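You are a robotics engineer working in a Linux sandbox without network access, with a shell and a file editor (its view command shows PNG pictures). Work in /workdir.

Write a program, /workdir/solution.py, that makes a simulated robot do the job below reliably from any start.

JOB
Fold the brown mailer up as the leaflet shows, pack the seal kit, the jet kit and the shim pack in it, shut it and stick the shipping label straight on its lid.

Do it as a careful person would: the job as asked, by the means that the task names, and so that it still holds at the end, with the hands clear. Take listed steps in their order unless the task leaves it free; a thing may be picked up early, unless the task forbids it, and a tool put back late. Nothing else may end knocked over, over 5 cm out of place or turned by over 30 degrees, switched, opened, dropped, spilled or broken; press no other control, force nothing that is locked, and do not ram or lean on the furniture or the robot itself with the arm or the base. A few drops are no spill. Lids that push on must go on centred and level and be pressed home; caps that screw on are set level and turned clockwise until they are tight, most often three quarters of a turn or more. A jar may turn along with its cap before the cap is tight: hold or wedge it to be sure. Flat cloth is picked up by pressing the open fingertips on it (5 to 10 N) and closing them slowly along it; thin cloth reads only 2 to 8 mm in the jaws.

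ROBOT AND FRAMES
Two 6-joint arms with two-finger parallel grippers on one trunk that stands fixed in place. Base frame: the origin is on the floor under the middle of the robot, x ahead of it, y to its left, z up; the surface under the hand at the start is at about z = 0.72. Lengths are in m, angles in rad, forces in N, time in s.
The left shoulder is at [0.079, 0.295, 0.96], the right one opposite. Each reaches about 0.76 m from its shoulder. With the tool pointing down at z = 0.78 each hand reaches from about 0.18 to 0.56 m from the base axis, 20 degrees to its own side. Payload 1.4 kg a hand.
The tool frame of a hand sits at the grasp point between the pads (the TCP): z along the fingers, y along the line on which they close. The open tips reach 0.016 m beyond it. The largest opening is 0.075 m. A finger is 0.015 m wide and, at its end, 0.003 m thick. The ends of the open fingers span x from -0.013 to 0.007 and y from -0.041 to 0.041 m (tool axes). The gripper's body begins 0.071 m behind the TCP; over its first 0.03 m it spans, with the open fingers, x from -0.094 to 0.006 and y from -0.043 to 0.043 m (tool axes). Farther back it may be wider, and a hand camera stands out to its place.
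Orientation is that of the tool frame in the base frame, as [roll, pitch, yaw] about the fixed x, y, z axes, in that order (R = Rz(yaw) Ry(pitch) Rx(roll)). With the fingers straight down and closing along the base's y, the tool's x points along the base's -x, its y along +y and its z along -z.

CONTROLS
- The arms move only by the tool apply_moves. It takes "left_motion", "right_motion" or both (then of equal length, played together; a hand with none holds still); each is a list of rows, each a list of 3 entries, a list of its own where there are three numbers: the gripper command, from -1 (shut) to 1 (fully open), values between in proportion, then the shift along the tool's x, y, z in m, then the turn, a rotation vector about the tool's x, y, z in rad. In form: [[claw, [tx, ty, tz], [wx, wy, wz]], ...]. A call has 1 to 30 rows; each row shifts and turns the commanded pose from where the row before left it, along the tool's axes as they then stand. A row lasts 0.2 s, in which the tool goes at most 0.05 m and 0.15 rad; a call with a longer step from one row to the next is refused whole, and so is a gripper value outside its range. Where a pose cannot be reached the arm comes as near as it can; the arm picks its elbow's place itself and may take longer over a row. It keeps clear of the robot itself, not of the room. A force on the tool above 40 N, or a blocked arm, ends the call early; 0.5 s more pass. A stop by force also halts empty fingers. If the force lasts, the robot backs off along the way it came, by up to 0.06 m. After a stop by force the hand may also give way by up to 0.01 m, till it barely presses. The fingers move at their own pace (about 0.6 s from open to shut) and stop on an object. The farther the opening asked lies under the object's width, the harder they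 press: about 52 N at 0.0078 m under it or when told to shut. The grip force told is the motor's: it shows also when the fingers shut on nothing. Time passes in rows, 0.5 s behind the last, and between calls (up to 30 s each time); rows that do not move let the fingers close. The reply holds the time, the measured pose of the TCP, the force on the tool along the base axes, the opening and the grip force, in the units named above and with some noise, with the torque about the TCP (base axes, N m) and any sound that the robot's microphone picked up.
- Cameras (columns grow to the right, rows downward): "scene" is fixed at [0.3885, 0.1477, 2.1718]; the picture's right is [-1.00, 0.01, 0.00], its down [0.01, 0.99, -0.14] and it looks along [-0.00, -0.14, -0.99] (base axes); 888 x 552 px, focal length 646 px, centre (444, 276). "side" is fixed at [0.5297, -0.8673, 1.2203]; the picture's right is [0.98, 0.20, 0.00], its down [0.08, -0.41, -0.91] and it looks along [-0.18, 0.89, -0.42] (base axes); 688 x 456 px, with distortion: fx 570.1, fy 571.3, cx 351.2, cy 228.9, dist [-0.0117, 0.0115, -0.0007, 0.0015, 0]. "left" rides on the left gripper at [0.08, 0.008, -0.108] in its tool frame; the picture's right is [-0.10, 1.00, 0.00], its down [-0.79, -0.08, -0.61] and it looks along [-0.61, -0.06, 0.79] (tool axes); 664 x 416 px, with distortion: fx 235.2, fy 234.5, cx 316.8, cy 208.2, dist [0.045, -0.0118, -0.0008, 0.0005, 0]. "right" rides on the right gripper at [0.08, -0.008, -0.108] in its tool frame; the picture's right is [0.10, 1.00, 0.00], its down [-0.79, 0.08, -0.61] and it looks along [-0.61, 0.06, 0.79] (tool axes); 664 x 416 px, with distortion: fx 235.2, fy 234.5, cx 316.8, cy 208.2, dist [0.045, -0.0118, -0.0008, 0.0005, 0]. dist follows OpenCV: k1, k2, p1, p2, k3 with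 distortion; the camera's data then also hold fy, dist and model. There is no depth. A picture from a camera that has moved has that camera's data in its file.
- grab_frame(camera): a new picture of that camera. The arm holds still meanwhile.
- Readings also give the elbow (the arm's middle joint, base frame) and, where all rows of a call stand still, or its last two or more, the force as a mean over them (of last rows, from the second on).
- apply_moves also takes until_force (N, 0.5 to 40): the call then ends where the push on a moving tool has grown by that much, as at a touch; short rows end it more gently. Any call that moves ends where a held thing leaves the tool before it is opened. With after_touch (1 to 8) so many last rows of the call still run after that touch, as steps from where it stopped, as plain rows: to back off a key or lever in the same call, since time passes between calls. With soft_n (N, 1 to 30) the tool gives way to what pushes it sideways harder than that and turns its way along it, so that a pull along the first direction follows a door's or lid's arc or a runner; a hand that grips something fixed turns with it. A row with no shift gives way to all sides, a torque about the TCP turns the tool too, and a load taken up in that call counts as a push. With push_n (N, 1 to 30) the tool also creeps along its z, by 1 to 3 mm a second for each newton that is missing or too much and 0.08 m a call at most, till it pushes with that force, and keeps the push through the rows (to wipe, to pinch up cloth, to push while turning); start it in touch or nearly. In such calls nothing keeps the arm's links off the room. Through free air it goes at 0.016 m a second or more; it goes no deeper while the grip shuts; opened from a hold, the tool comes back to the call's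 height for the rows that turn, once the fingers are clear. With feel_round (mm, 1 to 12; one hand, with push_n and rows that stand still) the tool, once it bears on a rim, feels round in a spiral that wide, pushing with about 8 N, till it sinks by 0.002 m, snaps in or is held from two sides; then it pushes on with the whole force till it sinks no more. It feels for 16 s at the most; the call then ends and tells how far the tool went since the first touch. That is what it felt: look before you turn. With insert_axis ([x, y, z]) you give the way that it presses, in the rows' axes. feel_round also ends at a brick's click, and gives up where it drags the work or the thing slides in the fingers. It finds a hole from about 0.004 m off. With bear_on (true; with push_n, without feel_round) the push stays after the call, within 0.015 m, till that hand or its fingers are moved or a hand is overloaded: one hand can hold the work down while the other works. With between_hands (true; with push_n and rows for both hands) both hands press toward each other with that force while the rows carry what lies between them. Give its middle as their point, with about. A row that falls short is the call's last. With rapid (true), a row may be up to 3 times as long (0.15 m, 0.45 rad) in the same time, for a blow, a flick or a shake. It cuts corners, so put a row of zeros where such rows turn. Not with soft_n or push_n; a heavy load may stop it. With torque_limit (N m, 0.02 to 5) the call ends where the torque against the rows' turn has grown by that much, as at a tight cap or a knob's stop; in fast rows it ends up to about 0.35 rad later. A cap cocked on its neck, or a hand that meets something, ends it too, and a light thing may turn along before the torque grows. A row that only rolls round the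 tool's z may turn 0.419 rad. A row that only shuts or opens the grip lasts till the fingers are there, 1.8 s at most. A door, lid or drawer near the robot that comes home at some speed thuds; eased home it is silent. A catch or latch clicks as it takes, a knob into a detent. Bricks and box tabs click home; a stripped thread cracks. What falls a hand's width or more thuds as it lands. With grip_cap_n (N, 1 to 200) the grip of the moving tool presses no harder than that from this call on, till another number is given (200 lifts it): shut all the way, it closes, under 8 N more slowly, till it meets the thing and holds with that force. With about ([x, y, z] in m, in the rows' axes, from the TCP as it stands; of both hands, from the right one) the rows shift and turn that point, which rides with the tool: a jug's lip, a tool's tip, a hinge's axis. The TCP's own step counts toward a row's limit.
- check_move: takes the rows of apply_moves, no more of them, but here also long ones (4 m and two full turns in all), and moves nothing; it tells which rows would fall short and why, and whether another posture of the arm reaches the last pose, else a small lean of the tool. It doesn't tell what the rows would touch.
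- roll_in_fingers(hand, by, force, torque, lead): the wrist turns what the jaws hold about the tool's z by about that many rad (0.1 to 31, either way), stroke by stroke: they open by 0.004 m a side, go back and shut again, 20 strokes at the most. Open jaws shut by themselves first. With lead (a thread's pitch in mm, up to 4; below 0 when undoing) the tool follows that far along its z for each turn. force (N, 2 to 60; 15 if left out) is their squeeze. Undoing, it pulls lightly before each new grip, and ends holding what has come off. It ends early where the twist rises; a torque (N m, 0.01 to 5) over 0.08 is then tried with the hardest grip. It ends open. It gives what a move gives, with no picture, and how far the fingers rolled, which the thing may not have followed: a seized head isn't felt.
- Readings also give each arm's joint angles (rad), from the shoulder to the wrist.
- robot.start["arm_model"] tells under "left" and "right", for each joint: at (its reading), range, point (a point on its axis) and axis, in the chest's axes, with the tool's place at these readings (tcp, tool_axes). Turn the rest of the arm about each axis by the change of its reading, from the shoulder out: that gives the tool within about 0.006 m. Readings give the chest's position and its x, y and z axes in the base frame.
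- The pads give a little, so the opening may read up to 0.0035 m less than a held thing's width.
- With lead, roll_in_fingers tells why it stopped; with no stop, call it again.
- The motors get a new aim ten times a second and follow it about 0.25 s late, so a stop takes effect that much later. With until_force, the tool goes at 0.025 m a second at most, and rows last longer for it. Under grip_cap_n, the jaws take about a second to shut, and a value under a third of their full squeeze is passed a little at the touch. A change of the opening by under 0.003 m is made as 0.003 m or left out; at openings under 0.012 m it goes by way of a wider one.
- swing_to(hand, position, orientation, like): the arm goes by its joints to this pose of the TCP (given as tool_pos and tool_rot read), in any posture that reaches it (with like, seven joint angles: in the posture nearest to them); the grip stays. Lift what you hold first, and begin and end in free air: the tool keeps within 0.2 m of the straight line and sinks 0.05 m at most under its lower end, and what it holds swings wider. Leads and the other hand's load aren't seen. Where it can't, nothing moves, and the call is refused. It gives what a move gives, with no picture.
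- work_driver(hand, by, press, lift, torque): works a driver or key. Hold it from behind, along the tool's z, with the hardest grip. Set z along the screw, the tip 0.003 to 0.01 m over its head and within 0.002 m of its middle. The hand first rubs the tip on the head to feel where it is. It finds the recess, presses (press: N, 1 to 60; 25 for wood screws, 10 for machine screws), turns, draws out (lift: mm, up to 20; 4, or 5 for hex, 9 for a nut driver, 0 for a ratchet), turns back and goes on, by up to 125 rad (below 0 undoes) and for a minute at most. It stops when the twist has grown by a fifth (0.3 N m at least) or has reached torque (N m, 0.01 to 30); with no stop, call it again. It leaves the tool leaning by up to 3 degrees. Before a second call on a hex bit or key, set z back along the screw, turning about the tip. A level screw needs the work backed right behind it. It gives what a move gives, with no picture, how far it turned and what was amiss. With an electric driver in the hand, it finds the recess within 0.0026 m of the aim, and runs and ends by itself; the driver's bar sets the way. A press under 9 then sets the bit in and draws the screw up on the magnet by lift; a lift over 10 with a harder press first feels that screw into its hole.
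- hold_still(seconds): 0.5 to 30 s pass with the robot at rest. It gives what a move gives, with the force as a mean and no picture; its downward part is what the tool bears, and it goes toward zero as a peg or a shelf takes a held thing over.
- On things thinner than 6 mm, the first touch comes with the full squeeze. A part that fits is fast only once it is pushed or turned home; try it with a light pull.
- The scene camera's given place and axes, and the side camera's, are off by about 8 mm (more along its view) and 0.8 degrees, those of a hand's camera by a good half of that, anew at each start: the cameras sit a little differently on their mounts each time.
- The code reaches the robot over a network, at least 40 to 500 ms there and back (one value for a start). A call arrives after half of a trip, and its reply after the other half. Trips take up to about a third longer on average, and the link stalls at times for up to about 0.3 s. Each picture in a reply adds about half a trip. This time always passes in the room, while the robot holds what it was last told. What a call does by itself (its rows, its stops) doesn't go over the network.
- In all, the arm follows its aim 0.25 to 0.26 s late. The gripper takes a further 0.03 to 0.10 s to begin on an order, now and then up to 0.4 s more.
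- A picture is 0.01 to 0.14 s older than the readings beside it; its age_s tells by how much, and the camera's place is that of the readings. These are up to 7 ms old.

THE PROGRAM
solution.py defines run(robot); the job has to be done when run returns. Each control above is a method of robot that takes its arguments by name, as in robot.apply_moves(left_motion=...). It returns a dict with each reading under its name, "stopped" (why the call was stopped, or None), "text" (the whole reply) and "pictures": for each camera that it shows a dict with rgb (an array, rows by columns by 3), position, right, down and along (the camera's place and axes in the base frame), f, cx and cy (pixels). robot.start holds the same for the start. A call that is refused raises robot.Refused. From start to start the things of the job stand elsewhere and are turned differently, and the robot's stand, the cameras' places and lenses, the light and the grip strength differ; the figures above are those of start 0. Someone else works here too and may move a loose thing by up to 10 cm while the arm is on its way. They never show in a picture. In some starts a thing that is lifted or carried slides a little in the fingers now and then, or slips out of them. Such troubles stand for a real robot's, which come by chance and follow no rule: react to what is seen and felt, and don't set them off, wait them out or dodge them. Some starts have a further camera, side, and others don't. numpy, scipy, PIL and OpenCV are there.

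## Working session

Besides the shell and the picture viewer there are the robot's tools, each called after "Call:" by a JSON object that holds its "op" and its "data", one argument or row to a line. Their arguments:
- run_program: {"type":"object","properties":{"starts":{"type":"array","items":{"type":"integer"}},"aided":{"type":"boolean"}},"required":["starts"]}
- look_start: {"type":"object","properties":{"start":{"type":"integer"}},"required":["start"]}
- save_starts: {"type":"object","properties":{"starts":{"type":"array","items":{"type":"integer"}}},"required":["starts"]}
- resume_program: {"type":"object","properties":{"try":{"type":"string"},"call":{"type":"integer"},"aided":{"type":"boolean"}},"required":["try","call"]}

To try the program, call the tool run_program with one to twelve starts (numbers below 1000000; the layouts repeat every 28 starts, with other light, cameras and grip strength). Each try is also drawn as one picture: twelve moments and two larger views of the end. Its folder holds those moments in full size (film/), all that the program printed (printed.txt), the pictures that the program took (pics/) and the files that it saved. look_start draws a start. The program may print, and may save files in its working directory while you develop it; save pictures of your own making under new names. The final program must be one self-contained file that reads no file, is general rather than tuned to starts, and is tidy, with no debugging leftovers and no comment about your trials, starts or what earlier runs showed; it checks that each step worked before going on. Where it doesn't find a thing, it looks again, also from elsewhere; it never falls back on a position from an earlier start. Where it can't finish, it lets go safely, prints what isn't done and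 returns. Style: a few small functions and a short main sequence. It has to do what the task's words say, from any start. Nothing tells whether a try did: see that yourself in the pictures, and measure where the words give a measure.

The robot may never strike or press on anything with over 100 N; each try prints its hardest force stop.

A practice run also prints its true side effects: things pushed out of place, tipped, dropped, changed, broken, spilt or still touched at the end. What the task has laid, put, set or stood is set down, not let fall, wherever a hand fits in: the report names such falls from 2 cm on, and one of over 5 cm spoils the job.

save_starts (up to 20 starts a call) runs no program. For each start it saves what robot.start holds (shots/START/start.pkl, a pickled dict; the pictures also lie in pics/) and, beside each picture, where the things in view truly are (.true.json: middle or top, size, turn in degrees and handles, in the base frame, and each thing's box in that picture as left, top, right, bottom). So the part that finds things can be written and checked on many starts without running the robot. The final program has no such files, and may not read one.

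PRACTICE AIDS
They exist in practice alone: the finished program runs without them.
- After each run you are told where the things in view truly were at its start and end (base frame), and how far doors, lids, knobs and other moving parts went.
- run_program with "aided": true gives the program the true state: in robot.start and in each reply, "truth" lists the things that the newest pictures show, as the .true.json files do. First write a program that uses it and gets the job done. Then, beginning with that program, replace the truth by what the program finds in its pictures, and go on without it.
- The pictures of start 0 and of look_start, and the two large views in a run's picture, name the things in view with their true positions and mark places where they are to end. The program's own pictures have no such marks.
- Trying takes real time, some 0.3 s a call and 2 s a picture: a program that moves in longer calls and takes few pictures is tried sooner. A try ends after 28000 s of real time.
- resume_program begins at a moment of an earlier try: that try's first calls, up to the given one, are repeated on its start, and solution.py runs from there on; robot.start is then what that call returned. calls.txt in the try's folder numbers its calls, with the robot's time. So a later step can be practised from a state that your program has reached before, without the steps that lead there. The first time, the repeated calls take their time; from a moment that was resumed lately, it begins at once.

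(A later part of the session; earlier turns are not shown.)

View /workdir/runs/110_start104/film.png

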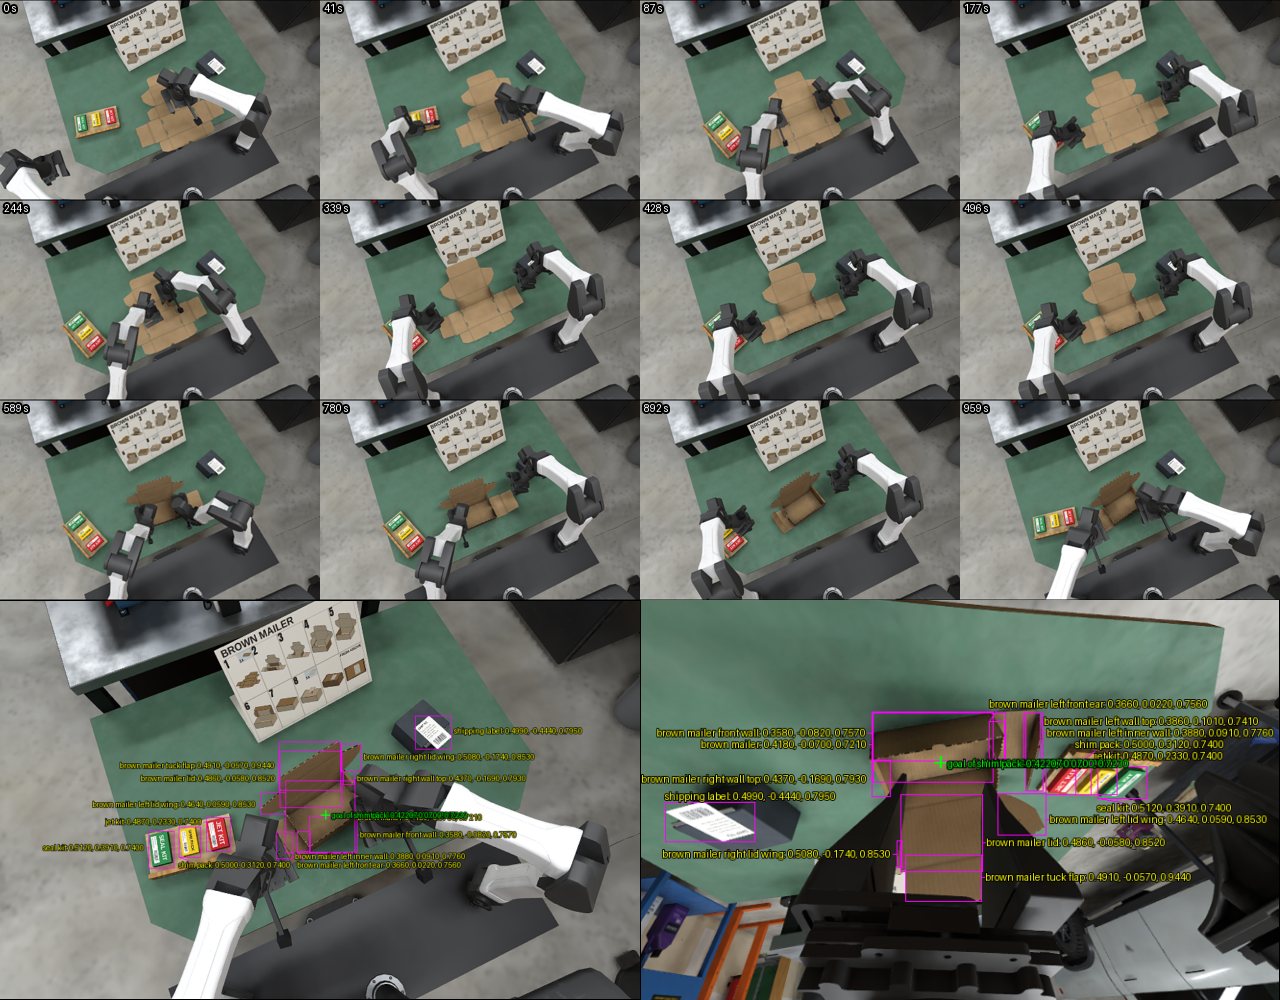

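View /workdir/runs/110_start107/film.png

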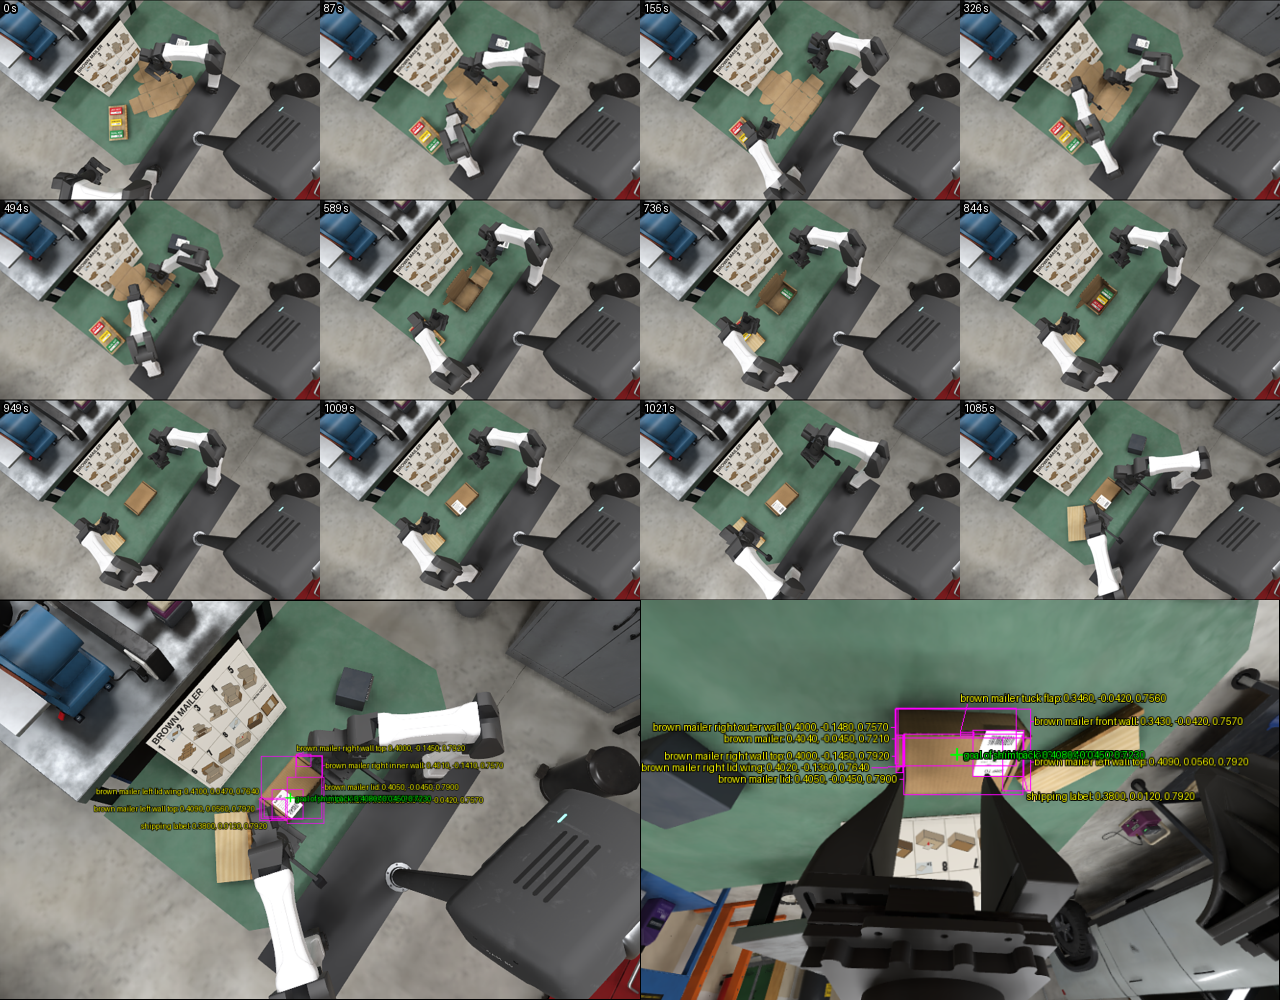

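View /workdir/runs/110_start112/film.png

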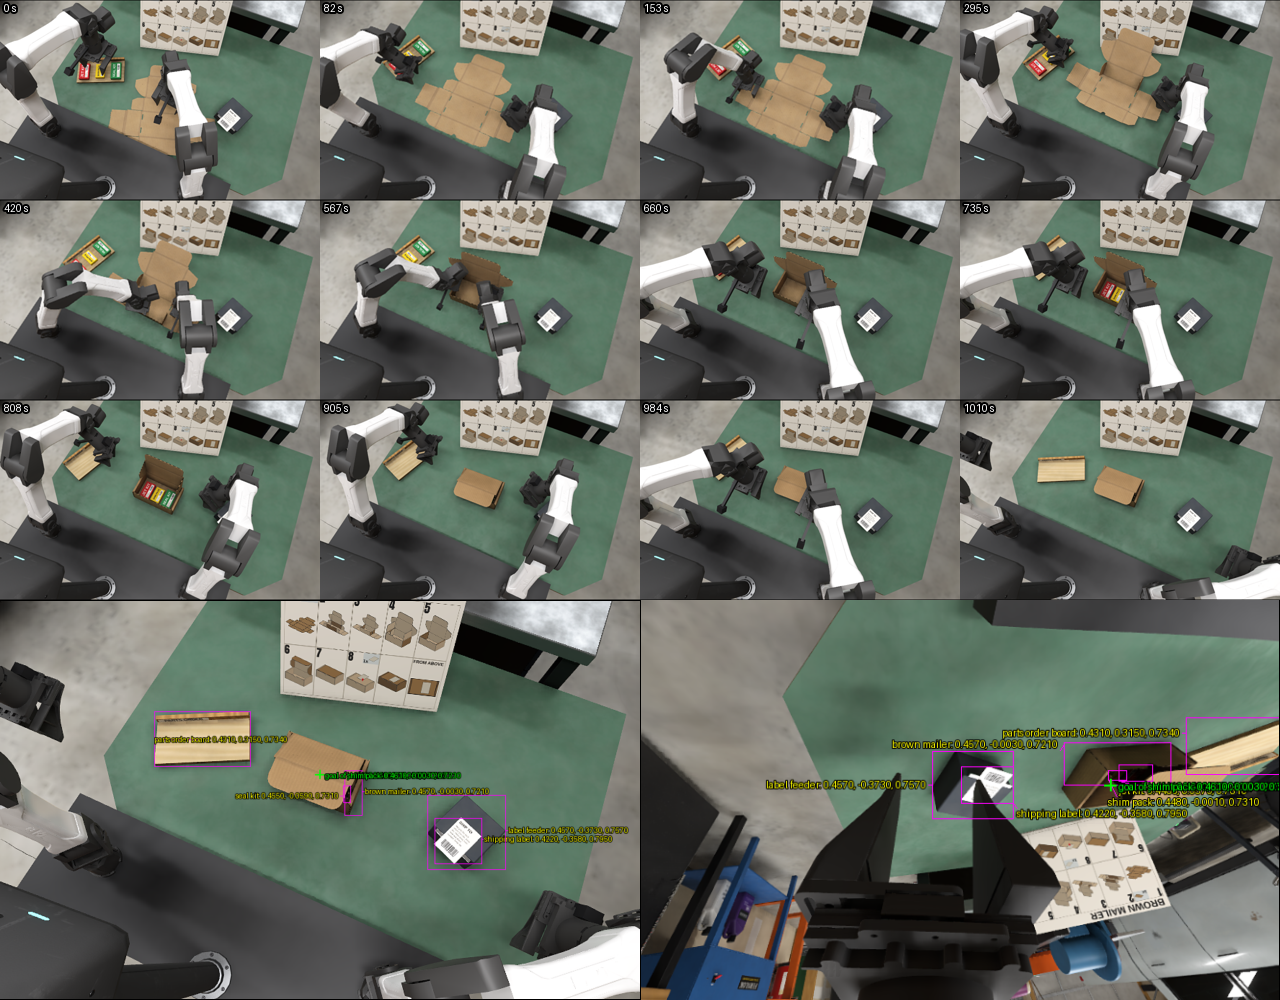

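```bash
cd /workdir; awk '$2>520 && $2<900' runs/110_start104/calls.txt | awk '{printf "%s:%s%s ", $1, $2, ($4=="apply_moves"?"":substr($4,1,1))}' | fold -w 220; echo; ls runs/110_start104/pics | tail -4; cat dev/lat
```

```text
205:525.4 206:528.5 207:530.2 208:530.6g 209:531.2g 210:538.0 211:541.6 212:543.2 213:544.7 214:546.2 215:547.8 216:551.0 217:554.7 218:557.8 219:559.0s 220:560.1s 221:562.1 222:564.6 223:566.9 224:568.1s 225:569.2s 226:
571.1 227:573.7 228:576.4 229:577.8 230:578.9s 231:580.1s 232:582.6 233:584.7 234:585.8s 235:586.9s 236:588.9 237:591.4 238:593.9 239:596.5 240:599.0 241:601.5 242:604.2 243:605.8 244:606.9s 245:608.0s 246:610.9 247:613.
4 248:615.9 249:618.7 250:621.2 251:624.2 252:626.7 253:629.5 254:630.6s 255:631.8s 256:633.7 257:636.2 258:639.0 259:641.5 260:644.0 261:646.5 262:649.3 263:651.9 264:654.4 265:656.9 266:660.1 267:662.7 268:665.2 269:66
7.8 270:670.4 271:672.1s 272:673.2s 273:675.0 274:676.2s 275:677.3s 276:679.3 277:681.8 278:684.5 279:687.0 280:688.2s 281:689.3s 282:691.2 283:693.5 284:694.6s 285:695.8s 286:697.7 287:700.2 288:703.0 289:705.5 290:708.
0 291:710.5 292:713.1 293:715.6 294:718.2 295:720.7 296:723.2 297:725.8 298:728.8 299:731.4 300:733.9 301:736.4 302:739.1 303:741.7 304:744.2 305:746.7 306:749.2 307:751.8 308:754.5 309:757.5 310:759.6 311:763.8 312:764.
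1g 313:764.8g 314:765.4g 315:773.9 316:776.4 317:777.5 318:779.5 319:779.9g 320:780.5g 321:787.2 322:790.9 323:792.4 324:793.9 325:795.4 326:797.0 327:800.2 328:801.3 329:803.0 330:804.3 331:807.7 332:810.2 333:812.7 334
:815.3 335:817.8 336:820.3 337:822.9 338:825.9 339:828.5 340:831.2 341:834.2 342:836.9 343:841.1 344:841.5g 345:842.2g 346:842.8g 347:845.6 348:853.4 349:856.7 350:858.2 351:861.6 352:862.7 353:866.7 354:867.0g 355:867.7
g 356:868.3g 357:870.9 358:878.4 359:881.8 360:883.3 361:886.7 362:887.9 363:892.0 364:892.5g 365:893.1g 366:893.7g 367:896.2 
426_left.json
426_left.png
432_scene.json
432_scene.png
#!/usr/bin/env python
"""latch sequences of a run: dev/lat 081"""
import sys,re,glob
for f in sorted(glob.glob(f'/workdir/runs/{sys.argv[1]}*/log.txt')):
    T={}; out=[]; cur=None
    for l in open(f):
        for k,v in re.findall(r' (\w+)=(-?\d+)',l): T[k]=v
        if l.startswith('===='): cur=None
        m=re.search(r'(roll_side|latch_side):\d+ ([LR]) (-?\d+),(-?\d+),(-?\d+) e\S+ F(-?\d+),(-?\d+),(-?\d+) w(\d+)',l)
        if 'latch_side' in l:
            if cur is None: cur=[f.split('/')[-2][4:].replace('start','')+' '+last[0],last[1]]; out.append(cur)
            if '!!' in l: cur.append('CLICK'*l.count('click') or 'STOP')
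        if m:
            s=m[2].lower(); t=f"{m[8]}N,w{m[9]},{T.get(s+'wt')}/{T.get(s+'iw')}"
            if m[1]=='roll_side': last=(m[2]+f" B{T.get('B')} F{T.get('F')}",t); cur=None
            else: cur.append(t)
    for c in out: print(*c)
```

```bash
cd /workdir; dev/build "OPT.update(last=17)"
```

```text
(no output)
```

Call:
{"op": "run_program", "data": {
  "starts": [104,107,112],
  "aided": true
}}

```text
start 104: the program ran to its end; ended at 1064 s after 420 calls; force stops 0; side effects: post board was pushed out of place; picture: runs/111_start104/film.png
truly, at the start (base frame, m): brown mailer middle [0.307, -0.126, 0.721], turned -91.0 degrees; seal kit middle [0.515, 0.381, 0.74], turned 171.0 degrees; brown mailer inside top [0.311, -0.126, 0.723], turned -91.0 degrees; jet kit middle [0.489, 0.224, 0.74], turned 171.0 degrees; shim pack middle [0.502, 0.303, 0.74], turned 171.0 degrees; shipping label middle [0.499, -0.444, 0.795], turned -72.0 degrees; brown mailer back wall middle [0.404, -0.129, 0.721], turned to -0.0 degrees (shut 90.0, open 0.0); brown mailer front wall middle [0.21, -0.124, 0.721], turned to 0.0 degrees (shut 90.0, open 0.0); brown mailer left outer wall middle [0.311, 0.013, 0.721], turned to 0.0 degrees (shut 90.0, open 0.0); brown mailer left back ear middle [0.406, -0.001, 0.721], turned to 0.0 degrees (shut 90.0, open 0.0); brown mailer left front ear middle [0.215, 0.004, 0.721], turned to 0.0 degrees (shut 90.0, open 0.0); brown mailer right outer wall middle [0.304, -0.265, 0.721], turned to 0.0 degrees (shut 90.0, open 0.0); brown mailer left wall top middle [0.311, 0.052, 0.721], turned to 0.0 degrees (shut 90.0, open 0.0); brown mailer right back ear middle [0.4, -0.256, 0.721], turned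 to 0.0 degrees (shut 90.0, open 0.0); brown mailer right front ear middle [0.208, -0.251, 0.721], turned to 0.0 degrees (shut 90.0, open 0.0); brown mailer lid middle [0.499, -0.131, 0.721], turned to -0.0 degrees (shut 90.0, open 0.0)
truly, at the end (base frame, m): brown mailer middle [0.403, 0.003, 0.721], turned -95.0 degrees; seal kit middle [0.397, -0.049, 0.731], turned 176.0 degrees; brown mailer inside top [0.407, 0.002, 0.723], turned -95.0 degrees; jet kit middle [0.403, 0.063, 0.731], turned 175.0 degrees; shim pack middle [0.397, 0.009, 0.731], turned 175.0 degrees; shipping label middle [0.404, -0.018, 0.792], turned -97.0 degrees; brown mailer right wall top middle [0.394, -0.097, 0.792], turned to 93.0 degrees (shut 90.0, open 0.0); brown mailer left wall top middle [0.411, 0.103, 0.792], turned to 92.8 degrees (shut 90.0, open 0.0); brown mailer right outer wall middle [0.394, -0.1, 0.757], turned to 89.6 degrees (shut 90.0, open 0.0); brown mailer left outer wall middle [0.412, 0.106, 0.757], turned to 89.6 degrees (shut 90.0, open 0.0); brown mailer right back ear middle [0.427, -0.1, 0.755], turned to 89.6 degrees (shut 90.0, open 0.0); brown mailer right lid wing middle [0.396, -0.088, 0.764], turned to 91.5 degrees (shut 90.0, open 0.0); brown mailer left lid wing middle [0.412, 0.095, 0.764], turned to 89.4 degrees (shut 90.0, open 0.0); brown mailer left front ear middle [0.377, 0.105, 0.756], turned to 89.5 degrees (shut 90.0, open 0.0); brown mailer right inner wall middle [0.395, -0.093, 0.757], turned to 86.4 degrees (shut 90.0, open 0.0); brown mailer left inner wall middle [0.411, 0.099, 0.757], turned to 86.6 degrees (shut 90.0, open 0.0)
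truly, parts that move: brown mailer back wall turns from 90 (shut) to 0 (open) degrees: -0 at the start, -0 to 92.2 on the way, 91.1 at the end; brown mailer front wall turns from 90 (shut) to 0 (open) degrees: 0 at the start, 0 to 141 on the way, 89.3 at the end; brown mailer left outer wall turns from 90 (shut) to 0 (open) degrees: 0 at the start, 0 to 90.6 on the way, 89.6 at the end; brown mailer left back ear turns from 90 (shut) to 0 (open) degrees: 0 at the start, 0 to 172 on the way, 89.6 at the end; brown mailer left front ear turns from 90 (shut) to 0 (open) degrees: 0 at the start, -8.2 to 163.4 on the way, 89.5 at the end; brown mailer right outer wall turns from 90 (shut) to 0 (open) degrees: 0 at the start, -0.1 to 90.4 on the way, 89.6 at the end; brown mailer left wall top turns from 90 (shut) to 0 (open) degrees: 0 at the start, -0.3 to 92.9 on the way, 92.8 at the end; brown mailer right back ear turns from 90 (shut) to 0 (open) degrees: 0 at the start, 0 to 172 on the way, 89.6 at the end
done 420 1060

start 107: the program ran to its end; ended at 1015 s after 457 calls; force stops 0; side effects: post board was pushed out of place; picture: runs/111_start107/film.png
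truly, at the start (base frame, m): brown mailer middle [0.308, -0.122, 0.721], turned -122.0 degrees; seal kit middle [0.404, 0.297, 0.74], turned -140.0 degrees; brown mailer inside top [0.312, -0.124, 0.723], turned -122.0 degrees; jet kit middle [0.508, 0.175, 0.74], turned -140.0 degrees; shim pack middle [0.456, 0.236, 0.74], turned -140.0 degrees; shipping label middle [0.407, -0.502, 0.795], turned -70.0 degrees; brown mailer back wall middle [0.391, -0.173, 0.721], turned to -0.0 degrees (shut 90.0, open 0.0); brown mailer right back ear middle [0.322, -0.281, 0.721], turned to 0.0 degrees (shut 90.0, open 0.0); brown mailer right outer wall middle [0.235, -0.241, 0.721], turned to 0.0 degrees (shut 90.0, open 0.0); brown mailer lid middle [0.472, -0.223, 0.721], turned to -0.0 degrees (shut 90.0, open 0.0); brown mailer left back ear middle [0.457, -0.064, 0.721], turned to 0.0 degrees (shut 90.0, open 0.0); brown mailer right lid wing middle [0.41, -0.325, 0.721], turned to 0.0 degrees (shut 90.0, open 0.0); brown mailer front wall middle [0.226, -0.071, 0.721], turned to 0.0 degrees (shut 90.0, open 0.0); brown mailer right wall top middle [0.215, -0.274, 0.721], turned to 0.0 degrees (shut 90.0, open 0.0); brown mailer left outer wall middle [0.381, -0.004, 0.721], turned to 0.0 degrees (shut 90.0, open 0.0); brown mailer right front ear middle [0.16, -0.181, 0.721], turned to -0.0 degrees (shut 90.0, open 0.0)
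truly, at the end (base frame, m): brown mailer middle [0.405, 0.001, 0.721], turned -96.0 degrees; seal kit middle [0.396, -0.053, 0.731], turned 174.0 degrees; brown mailer inside top [0.409, 0.001, 0.723], turned -96.0 degrees; jet kit middle [0.409, 0.061, 0.731], turned 173.0 degrees; shim pack middle [0.398, 0.005, 0.731], turned 173.0 degrees; shipping label middle [0.397, -0.034, 0.792], turned -81.0 degrees; brown mailer left wall top middle [0.416, 0.101, 0.792], turned to 93.2 degrees (shut 90.0, open 0.0); brown mailer right wall top middle [0.395, -0.099, 0.792], turned to 93.3 degrees (shut 90.0, open 0.0); parts order board middle [0.456, 0.347, 0.734], turned 172.0 degrees; brown mailer left outer wall middle [0.416, 0.104, 0.757], turned to 89.6 degrees (shut 90.0, open 0.0); brown mailer right outer wall middle [0.395, -0.102, 0.757], turned to 89.6 degrees (shut 90.0, open 0.0); brown mailer right back ear middle [0.428, -0.102, 0.755], turned to 89.6 degrees (shut 90.0, open 0.0); brown mailer left lid wing middle [0.416, 0.092, 0.764], turned to 90.1 degrees (shut 90.0, open 0.0); brown mailer left front ear middle [0.382, 0.104, 0.756], turned to 89.6 degrees (shut 90.0, open 0.0); brown mailer right lid wing middle [0.397, -0.091, 0.764], turned to 89.6 degrees (shut 90.0, open 0.0); brown mailer left inner wall middle [0.415, 0.097, 0.757], turned to 86.2 degrees (shut 90.0, open 0.0)
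truly, parts that move: brown mailer back wall turns from 90 (shut) to 0 (open) degrees: -0 at the start, -0 to 92.2 on the way, 91.1 at the end; brown mailer right back ear turns from 90 (shut) to 0 (open) degrees: 0 at the start, 0 to 172 on the way, 89.6 at the end; brown mailer right outer wall turns from 90 (shut) to 0 (open) degrees: 0 at the start, -0.1 to 90.4 on the way, 89.6 at the end; brown mailer lid turns from 90 (shut) to 0 (open) degrees: -0 at the start, -1.4 to 91.5 on the way, 91.1 at the end; brown mailer left back ear turns from 90 (shut) to 0 (open) degrees: 0 at the start, 0 to 172 on the way, 89.6 at the end; brown mailer right lid wing turns from 90 (shut) to 0 (open) degrees: 0 at the start, 0 to 151.5 on the way, 89.6 at the end; brown mailer front wall turns from 90 (shut) to 0 (open) degrees: 0 at the start, 0 to 140.3 on the way, 89.3 at the end; brown mailer right wall top turns from 90 (shut) to 0 (open) degrees: 0 at the start, -0.1 to 93.4 on the way, 93.3 at the end
FAILED step 17 the label does not lie straight on the lid 453 1005

start 112: the program ran to its end; ended at 963 s after 458 calls; force stops 0; side effects: post board was pushed out of place; picture: runs/111_start112/film.png
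truly, at the start (base frame, m): brown mailer middle [0.291, -0.089, 0.721], turned -71.0 degrees; seal kit middle [0.451, 0.237, 0.74], turned 26.0 degrees; brown mailer inside top [0.295, -0.088, 0.723], turned -71.0 degrees; jet kit middle [0.381, 0.382, 0.74], turned 26.0 degrees; shim pack middle [0.416, 0.31, 0.74], turned 26.0 degrees; shipping label middle [0.422, -0.358, 0.795], turned -113.0 degrees; brown mailer back wall middle [0.384, -0.058, 0.721], turned to -0.0 degrees (shut 90.0, open 0.0); brown mailer front wall middle [0.2, -0.12, 0.721], turned to 0.0 degrees (shut 90.0, open 0.0); brown mailer right outer wall middle [0.336, -0.221, 0.721], turned to 0.0 degrees (shut 90.0, open 0.0); brown mailer right back ear middle [0.423, -0.179, 0.721], turned to 0.0 degrees (shut 90.0, open 0.0); brown mailer left outer wall middle [0.247, 0.043, 0.721], turned to 0.0 degrees (shut 90.0, open 0.0); brown mailer left back ear middle [0.341, 0.063, 0.721], turned to 0.0 degrees (shut 90.0, open 0.0); brown mailer right front ear middle [0.242, -0.241, 0.721], turned to -0.0 degrees (shut 90.0, open 0.0); brown mailer right wall top middle [0.349, -0.257, 0.721], turned to 0.0 degrees (shut 90.0, open 0.0); brown mailer lid middle [0.474, -0.027, 0.721], turned to -0.0 degrees (shut 90.0, open 0.0); brown mailer left front ear middle [0.16, 0.001, 0.721], turned to -0.0 degrees (shut 90.0, open 0.0)
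truly, at the end (base frame, m): brown mailer middle [0.423, -0.005, 0.721], turned -96.0 degrees; seal kit middle [0.416, -0.059, 0.731], turned -6.0 degrees; brown mailer inside top [0.427, -0.005, 0.723], turned -96.0 degrees; jet kit middle [0.422, 0.055, 0.731], turned -6.0 degrees; shim pack middle [0.416, -0.001, 0.731], turned -6.0 degrees; shipping label middle [0.42, -0.022, 0.792], turned -95.0 degrees; brown mailer right wall top middle [0.413, -0.105, 0.792], turned to 93.4 degrees (shut 90.0, open 0.0); brown mailer left wall top middle [0.433, 0.095, 0.792], turned to 92.9 degrees (shut 90.0, open 0.0); brown mailer left outer wall middle [0.433, 0.098, 0.757], turned to 89.6 degrees (shut 90.0, open 0.0); brown mailer right outer wall middle [0.413, -0.108, 0.757], turned to 89.6 degrees (shut 90.0, open 0.0); brown mailer right back ear middle [0.446, -0.108, 0.755], turned to 89.6 degrees (shut 90.0, open 0.0); brown mailer left front ear middle [0.399, 0.098, 0.756], turned to 89.6 degrees (shut 90.0, open 0.0); brown mailer left lid wing middle [0.433, 0.087, 0.764], turned to 89.2 degrees (shut 90.0, open 0.0); brown mailer right lid wing middle [0.415, -0.096, 0.764], turned to 91.6 degrees (shut 90.0, open 0.0); brown mailer left inner wall middle [0.432, 0.091, 0.757], turned to 86.5 degrees (shut 90.0, open 0.0); brown mailer right inner wall middle [0.413, -0.101, 0.757], turned to 86.0 degrees (shut 90.0, open 0.0)
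truly, parts that move: brown mailer back wall turns from 90 (shut) to 0 (open) degrees: -0 at the start, -0 to 92.2 on the way, 91.1 at the end; brown mailer front wall turns from 90 (shut) to 0 (open) degrees: 0 at the start, 0 to 139.9 on the way, 89.3 at the end; brown mailer right outer wall turns from 90 (shut) to 0 (open) degrees: 0 at the start, -0.1 to 90.4 on the way, 89.6 at the end; brown mailer right back ear turns from 90 (shut) to 0 (open) degrees: 0 at the start, 0 to 172 on the way, 89.6 at the end; brown mailer left outer wall turns from 90 (shut) to 0 (open) degrees: 0 at the start, 0 to 90.6 on the way, 89.6 at the end; brown mailer left back ear turns from 90 (shut) to 0 (open) degrees: 0 at the start, 0 to 172 on the way, 89.6 at the end; brown mailer right front ear turns from 90 (shut) to 0 (open) degrees: -0 at the start, -6.4 to 163.5 on the way, 89.6 at the end; brown mailer right wall top turns from 90 (shut) to 0 (open) degrees: 0 at the start, -0.2 to 93.5 on the way, 93.4 at the end
done 458 962
```

```bash
cd /workdir; dev/lg 111_start107 17 | cut -c1-230; dev/lat 111 | cut -c1-900
```

```text
==== 17 stick the label on call 424 sim 947 real 2703
428 950s fetch_label:1608 L -220,-7,170 e-1,1,-0 F-0,2,0 w50 LAB 506,11,75 y22.0 T0 z74,76 M4,2,1/0
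429 955s peel_label:1589 R 487,-17,166 e-2,1,1 F-1,-2,-0 w30 LAB 506,11,75 y22.0 T0 z74,76 M4,2,1/0
    find_label right pic124 408,-500/20
433 964s peel_label:1595 R 521,-33,162 e-2,2,-3 F0,2,-4 w0 LAB 514,-5,145 y19.0 T30 z118,171 M4,2,1/0
434 968s fetch_label:1615 R 20,-31,165 e-0,2,2 F8,-1,1 w0 LAB 17,0,138 y3.0 T42 z104,173 M4,2,1/0
435 970s fetch_label:1617 R 19,-30,146 e-1,3,4 F2,-0,-0 w0 LAB 17,1,120 y3.0 T41 z85,154 M4,2,1/0
    find_label scene pic125 424,-5/1
437 972s fetch_label:1617 R 27,-33,144 e-3,0,2 F1,-0,-0 w0 LAB 25,-2,117 y0.0 T41 z83,152 M4,2,1/0
    find_label scene pic126 420,-14/-3
439 976s lay_label:1638 R 31,-30,90 e-2,3,13 F-1,-2,5 w0 LAB 35,9,84 y1.0 T16 z71,98 M4,2,1/0
441 983s lay_label:1639 L 17,24,76 e-3,24,3 F0,5,13 w0 LAB 35,9,84 y1.0 T16 z71,97 M4,2,1/0
442 986s lay_label:1642 R 32,-50,79 e-0,5,1 F-2,2,-1 w10 LAB 35,5,77 y2.0 T5 z70,85 M4,2,1/0
443 988s lay_label:1643 R 101,-72,107 e-1,0,-1 F-4,2,-1 w10 LAB 35,5,77 y2.0 T5 z70,85 M4,2,1/0
444 991s lay_label:1644 R 90,-39,133 e0,1,1 F-1,-2,2 w0 LAB 35,5,77 y2.0 T5 z70,85 M4,2,1/0
445 992s lay_label:1645 L 19,3,88 e-1,3,-4 F0,0,-1 w0 LAB 40,-8,80 y15.0 T25 z70,90 M3,-1,1/0
446 995s wipe_label:1649 L -63,2,71 e-3,2,-2 F1,0,16 w0 LAB 39,-6,72 y15.0 T2 z69,74 M3,-1,1/0
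447 1001s wipe_label:1650 R 19,-41,133 e-1,-0,0 F-2,5,-1 w0 LAB 39,-16,72 y11.0 T2 z69,74 M4,-9,1/-4
448 1003s wipe_label:1652 L -130,-2,151 e0,-2,-2 F-0,-1,-0 w0 LAB 39,-16,72 y11.0 T2 z70,74 M4,-9,1/-4
   LOOK#35 pic129 404,5/-95.9 moved -11,1/-3.9 err -1,4/0.1 LID 86>94(91?)
    find_label scene pic130 395,-32/9
==== FAILED 17 GiveUp('the label does not lie straight on the lid')
TRUTH B=91 rbe=90 row=90 LID=91 lbe=90 rw=90 F=89 rwt=93 low=90 rfe=90 riw=86 lfe=90 lwt=93 liw=86 TK=88 lw=90
104 L B84 F84 4N,w10,66/115 19N,w15,69/108 4N,w13,69/110 STOP CLICKCLICK 24N,w12,83/97 23N,w15,85/96 -2N,w30,85/96
104 R B86 F87 4N,w10,58/122 19N,w15,70/106 3N,w13,67/111 27N,w13,70/109 6N,w12,70/109 26N,w12,70/109 6N,w12,70/109 26N,w12,70/109 5N,w11,70/111 CLICKCLICK 26N,w10,82/99 24N,w14,85/95 -3N,w29,85/95
107 L B87 F82 4N,w9,58/121 20N,w16,57/119 6N,w12,58/120 25N,w12,60/120 5N,w11,62/118 24N,w11,62/118 3N,w11,66/114 26N,w11,66/114 2N,w11,68/112 STOP 24N,w9,65/115 STOP 2N,w13,68/110 26N,w13,70/108 4N,w13,70/108 25N,w13,70/108 3N,w12,70/110 26N,w12,70/110 2N,w10,70/111 CLICKCLICK 26N,w11,80/100 22N,w15,83/97 -2N,w30,83/97
107 R B90 F88 4N,w9,58/122 22N,w16,70/106 7N,w12,70/109 28N,w13,70/109 6N,w12,68/109 CLICKCLICK 26N,w12,84/96 27N,w15,86/94 -1N,w30,86/94
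112 L B86 F82 4N,w10,59/120 18N,w15,59/117 6N,w12,61/118 24N,w12,61/118 STOP 5N,w11,66/114 23N,w11,67/113 5N,w11,69/111 22N,w11,69/111 6N,w11,69/111 24N,w11,69/111 STOP 5N,w9,67/113 24N,w9,67/113 STOP -1N,w14,68/109 24N,w14,68/109 3N,w14,68/109 25N,w14,68/109 5N,w13,68/109 26N,w13,68/109 4N,w13,68/109 26N,w12,68/109 4N,w12,68/109 26N,w12,68/109 STOP 2N,w11,68/113 24N,w11,72/108 2N,w11,72/108 24N,w10,75/106 4N,w10,78/102 CLICKCLICK 24N,w10,78/102 18N,w15,83/98 -1N,w30,83/98
112 R B90 F88 3N,w9,58/121 21N,w15,70/107 4N,w12,70/110 26N,w12,70/110 3N,w12,68/110 25N,w12,70/110 4N,w11,70/110 CLICKCLICK 25N,w11,82/98 22N,w14,86/94 -2N,w30,84/94
```

```bash
cd /workdir; dev/lg 111_start112 13 16 | cut -c1-200; awk '$2>740' runs/110_start112/calls.txt | awk '{printf "%s:%s%s ", $1, $2, ($4=="apply_moves"?"":substr($4,1,1))}' | fold -w 220
```

```text
==== 13 fold the wings call 371 sim 780 real 2197
375 786s take_tuck:1457 L -15,64,236 e-3,2,1 F1,-2,9 w2 M8,14,2/-1 LID=2
376 788s act:1484 R 141,105,147 e1,1,5 F0,2,1 w53 M8,14,1/-1
377 791s act:1485 R 91,40,143 e-4,-1,1 F2,6,-1 w53 M8,13,1/-1 rw=96
378 793s act:1486 R 65,54,145 e1,8,4 F2,-1,0 w45 M8,13,1/-1 rw=142
379 796s act:1487 R 63,50,142 e3,-4,0 F2,-2,1 w19 M8,13,2/-1 rw=154
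381 805s act:1490 R 63,50,141 e3,-4,-1 F2,-2,1 w19 M8,13,2/-1
382 808s act:1491 R 172,36,194 e2,-1,-1 F-2,-6,-1 w75 M8,13,1/-1 rw=92
383 811s leave_tuck:1464 L -202,1,236 e-2,1,-4 F1,-2,-1 w50 M8,13,1/-1
   LOOK#29 pic114 411,0/-91.9 moved -1,1/-0.5 err -14,9/0.1 rw 87>100(92) LID 0>3(1?)
388 820s take_tuck:1457 R 13,55,235 e1,1,0 F1,2,8 w2 M9,14,1/-1
389 822s act:1484 L -143,106,143 e-3,2,1 F0,-3,1 w53 M9,14,1/-1
390 825s act:1485 L -91,42,142 e3,1,0 F-2,1,-0 w53 M9,14,1/-1 lw=92
391 826s act:1486 L -67,54,145 e-3,7,3 F-2,-8,0 w45 M9,14,1/-1 lw=132
392 829s act:1487 L -65,51,141 e-5,-3,-1 F-1,-4,2 w19 M9,14,1/-0 lw=150
394 838s act:1490 L -64,52,141 e-4,-2,-1 F-0,-3,1 w19 M9,14,1/-0
395 841s act:1491 L -171,36,194 e-1,-0,-1 F-1,5,-1 w75 M9,14,1/-0 lw=89
396 845s leave_tuck:1464 R 201,4,238 e1,4,-2 F-1,1,2 w49 M9,14,1/-0
   LOOK#30 pic117 412,1/-92.2 moved 0,0/-0.3 err -13,10/-0.2 lw 87>91(89) LID 3>4(2?)
==== 14 crease the tuck flap call 397 sim 847 real 2442
401 853s take_tuck:1457 R 13,49,235 e1,-1,-0 F3,-4,7 w2 M8,14,1/-1
402 857s act:1516 R 12,11,201 e0,1,2 F-2,1,5 w2 M6,18,1/-1 LID=5 TK=75
403 859s act:1518 R 11,-1,167 e3,-0,-4 F1,-1,4 w31 M6,18,1/-1 LID=9 TK=101
404 860s act:1519 R 6,-24,242 e-2,1,-4 F-1,0,-2 w30 M6,18,1/-1 LID=2 TK=50
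   LOOK#31 pic120 416,3/-92.4 moved 5,2/-0.2 err -13,9/0.6 TK 53>48(50?) LID 4>3(2?)
==== 15 crease the lid call 405 sim 864 real 2489
409 869s touch_tuck:1528 R 8,46,207 e0,5,1 F-3,4,1 w0 M8,13,1/-1
410 872s act:1536 R 10,-36,155 e2,2,2 F-0,-1,3 w0 M8,13,1/-1 LID=48
411 874s act:1537 R 9,12,225 e1,-1,-5 F3,-2,-2 w0 M8,13,1/-1 LID=23
   LOOK#32 pic123 416,4/-92.2 moved -0,1/0.1 err -13,10/0.8 LID 20>25(23?) TK 53>53(50?)
==== 16 shut the lid call 412 sim 877 real 2522
416 882s touch_tuck:1528 R 8,1,206 e0,2,3 F-0,0,2 w49 M9,14,1/-1
417 884s act:1555 R 8,-35,159 e0,1,-2 F3,-1,1 w49 M9,14,1/-1 LID=46 TK=70
418 888s act:1557 L -16,46,92 e-4,-0,2 F-1,-3,4 w0 M9,14,1/-1 TK=67
419 889s act:1561 R 10,-37,154 e2,-5,-6 F-1,-1,2 w50 L -15,49,86 e-3,3,-3 F1,4,5 w0 M9,14,1/-1 LID=50
420 890s act:1561 R 9,-33,149 e1,-6,-4 F1,-4,4 w50 L -15,48,86 e-3,3,-4 F-0,3,4 w0 M9,14,1/-1 TK=84
421 891s act:1561 R 10,-29,141 e2,-3,-1 F-0,-6,5 w42 L -15,49,86 e-3,3,-4 F-0,4,5 w0 M9,14,1/-1 TK=104
422 892s act:1561 R 10,-31,128 e2,-2,-2 F1,-3,5 w36 L -15,49,85 e-3,4,-3 F1,3,5 w0 M9,14,1/-1 TK=113
423 894s act:1561 R 10,-36,114 e3,-2,-3 F-1,-3,3 w36 L -16,49,83 e-4,6,-4 F-1,0,7 w0 M9,14,1/-1 LID=58
424 895s act:1561 R 10,-38,103 e2,-1,0 F-1,-2,3 w36 L -15,50,80 e-3,9,-4 F0,4,6 w0 M9,14,1/-1 LID=65
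425 896s act:1561 R 10,-40,89 e2,-1,-0 F-0,-4,3 w36 L -15,48,79 e-3,8,-3 F1,3,6 w0 M9,14,1/-1 LID=74 TK=111
426 898s act:1563 R 12,-44,87 e4,-1,-6 F-0,0,0 w42 L -14,46,81 e-2,5,-1 F0,2,4 w0 M9,13,1/-1 LID=76 TK=100
427 899s act:1563 R 14,-57,84 e6,-4,-6 F4,-4,2 w55 L -14,45,80 e-2,5,-0 F1,1,4 w0 M9,12,1/-1 LID=81 TK=98
428 900s act:1563 R 18,-63,66 e10,-7,-0 F2,-3,10 w55 L -15,45,76 e-3,6,2 F-0,-2,6 w0 M9,12,1/-1 LID=91 TK=88
429 906s act:1565 R 19,-63,65 e11,-7,-1 F2,-3,15 w55 L -14,39,148 e-2,1,-6 F0,1,-1 w0 M9,12,1/-1
430 908s act:1566 R 11,-56,112 e3,0,-4 F-0,-0,-1 w55 M8,13,1/-1
   LOOK#33 pic126 414,5/-92.8 moved -1,1/-0.6 err -14,10/0.2 LID 90>87(92?) TK 90>95(88?)
==== 17 stick the label on call 431 sim 911 real 2624
351:742.3 352:742.4g 353:742.5g 354:742.6g 355:748.1 356:750.5 357:753.2 358:754.9 359:757.7 360:764.3 361:766.9 362:769.8 363:773.0 364:775.0 365:775.0g 366:775.1g 367:775.2g 368:781.4 369:783.8 370:786.6 371:788.2 372:
790.7 373:797.3 374:799.9 375:802.8 376:806.1 377:808.1 378:808.1g 379:808.3g 380:808.4g 381:814.4 382:818.2 383:819.8 384:821.8 385:824.7 386:824.8g 387:824.9g 388:825.0g 389:829.9 390:833.6 391:835.4 392:838.0 393:838.
1g 394:838.1g 395:838.2g 396:843.1 397:845.3 398:848.9 399:850.0 400:851.2 401:852.4 402:853.5 403:854.7 404:856.1 405:857.2 406:858.4 407:859.6 408:860.7 409:867.0 410:869.2 411:872.0 412:872.0g 413:872.1g 414:872.2g 41
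5:876.8 416:878.6 417:882.1 418:883.3 419:884.5 420:885.7 421:886.8 422:888.0 423:889.2 424:890.3 425:891.5 426:892.7 427:893.9 428:900.1 429:902.2 430:905.0 431:905.1g 432:905.2g 433:905.3g 434:909.9 435:911.6 436:915.2
 437:916.4 438:917.6 439:918.7 440:919.9 441:921.1 442:922.2 443:923.4 444:924.6 445:925.9 446:927.0 447:933.2 448:935.4 449:938.2 450:938.2g 451:938.3g 452:938.4g 453:943.1 454:945.1 455:948.6 456:949.8 457:951.1 458:95
2.2 459:953.4 460:954.6 461:955.7 462:956.9 463:958.1 464:959.2 465:960.4 466:966.6 467:968.8 468:971.6 469:971.6g 470:971.8g 471:971.9g 472:975.8 473:976.6 474:979.6 475:980.3 476:983.7 477:983.8g 478:987.4 479:987.4g 4
80:988.4 481:988.5c 482:991.0 483:991.1g 484:995.8 485:999.0 486:1000.2 487:1002.5 488:1006.4 489:1006.4g 490:1010.0 491:1010.0g 
```

```bash
cd /workdir; ls runs/110_start112/pics | grep png | tail -24 | tr '\n' ' '; ls runs/110_start104/pics | grep png | tail -22 | tr '\n' ' '; for r in runs/108_start* runs/111_start*; do echo $r $(grep -h "peel_label:15[0-9]5\|lay_label:1[0-9]*[89] \|peel_label" $r/log.txt | grep -o "lay_label:[0-9]* [LR] [^ ]* e[^ ]* F[^ ]*\| T[0-9]* z[0-9]*,[0-9]*" | cut -d: -f2| tr '\n' ' '); done | cut -c1-260
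```

```text
414_left.png 420_scene.png 421_right.png 422_left.png 427_scene.png 428_right.png 429_left.png 446_scene.png 447_right.png 448_left.png 465_scene.png 466_right.png 467_left.png 484_scene.png 485_right.png 486_left.png 503_scene.png 504_right.png 505_left.png 511_scene.png 513_scene.png 517_left.png 523_scene.png 525_scene.png 241_scene.png 242_left.png 351_scene.png 352_right.png 353_left.png 358_scene.png 359_right.png 384_scene.png 385_right.png 386_left.png 394_scene.png 395_right.png 396_left.png 404_scene.png 405_right.png 406_left.png 414_scene.png 415_right.png 416_left.png 422_scene.png 426_left.png 432_scene.png runs/108_start56 T0 z74,76 T31 z122,167 1629 R 22,-51,80 e-0,4,1 F-0,2,0 T2 z71,74
runs/108_start58 T0 z74,76 T30 z123,168 1629 R 21,-50,80 e1,5,2 F-1,1,-0 T2 z71,74
runs/108_start60 T0 z74,76 T31 z120,166 1629 R 18,-52,80 e3,3,1 F-1,1,-2 T2 z71,76
runs/108_start61 T0 z74,76 T30 z123,168 1629 R 22,-52,79 e1,3,0 F-1,1,-1 T2 z71,74
runs/108_start63 T0 z74,76 T31 z122,168 1629 R 23,-51,78 e3,4,-1 F-1,2,-1 T2 z71,75
runs/108_start66 T0 z74,76 T29 z124,167 1629 R 24,-50,81 e0,5,3 F-0,1,-0 T2 z70,74
runs/108_start69 T0 z74,76 T49 z104,170 1629 R 21,-49,77 e3,6,-1 F-1,1,-1 T2 z70,74
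runs/108_start71 T0 z74,76 T30 z124,169 1629 R 19,-51,80 e1,4,2 F-0,4,1 T2 z71,75
runs/108_start72
runs/108_start73 T0 z74,76 T38 z115,171 1629 R 21,-51,79 e1,4,0 F1,1,-2 T2 z71,74
runs/108_start74 T0 z74,76 T31 z123,167 1629 R 21,-49,80 e0,6,2 F-1,1,-0 T2 z71,75
runs/108_start75 T0 z74,76 T31 z122,170 1629 R 25,-52,79 e0,3,0 F-1,2,-1 T2 z71,75
runs/111_start104 T0 z74,76 T31 z120,170 1638 R 20,-31,85 e-1,2,9 F1,-0,1 T6 z71,93 1639 L 16,0,75 e-4,0,2 F0,1,15 T5 z71,92
runs/111_start107 T0 z74,76 T30 z118,171 1638 R 31,-30,90 e-2,3,13 F-1,-2,5 T16 z71,98 1639 L 17,24,76 e-3,24,3 F0,5,13 T16 z71,97
runs/111_start112 T0 z74,76 T31 z124,169 1638 R 21,-30,85 e-2,3,9 F1,0,2 T2 z71,89 1639 L 17,1,71 e-3,1,-1 F2,3,14 T2 z71,88
```

```bash
cd /workdir; python - <<'EOF'
from PIL import Image
def crop(f,box,scale):
    im=Image.open(f).convert('RGB')
    if box: im=im.crop(box)
    return im.resize((int(im.width*scale),int(im.height*scale)),Image.LANCZOS)
d='runs/110_start112/pics/'
names=[('420','421','422'),('427','428','429'),('446','447','448'),('465','466','467')]
W=Image.new('RGB',(1500,4*330))
for j,(a,b,c) in enumerate(names):
    W.paste(crop(d+b+'_right.png',(130,0,560,300),1.1),(0,j*330))
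    W.paste(crop(d+c+'_left.png',(100,0,530,300),1.1),(480,j*330))
    W.paste(crop(d+a+'_scene.png',None,.6),(960,j*330))
W.save('tmp/v.png')
EOF
```

```text
(no output)
```

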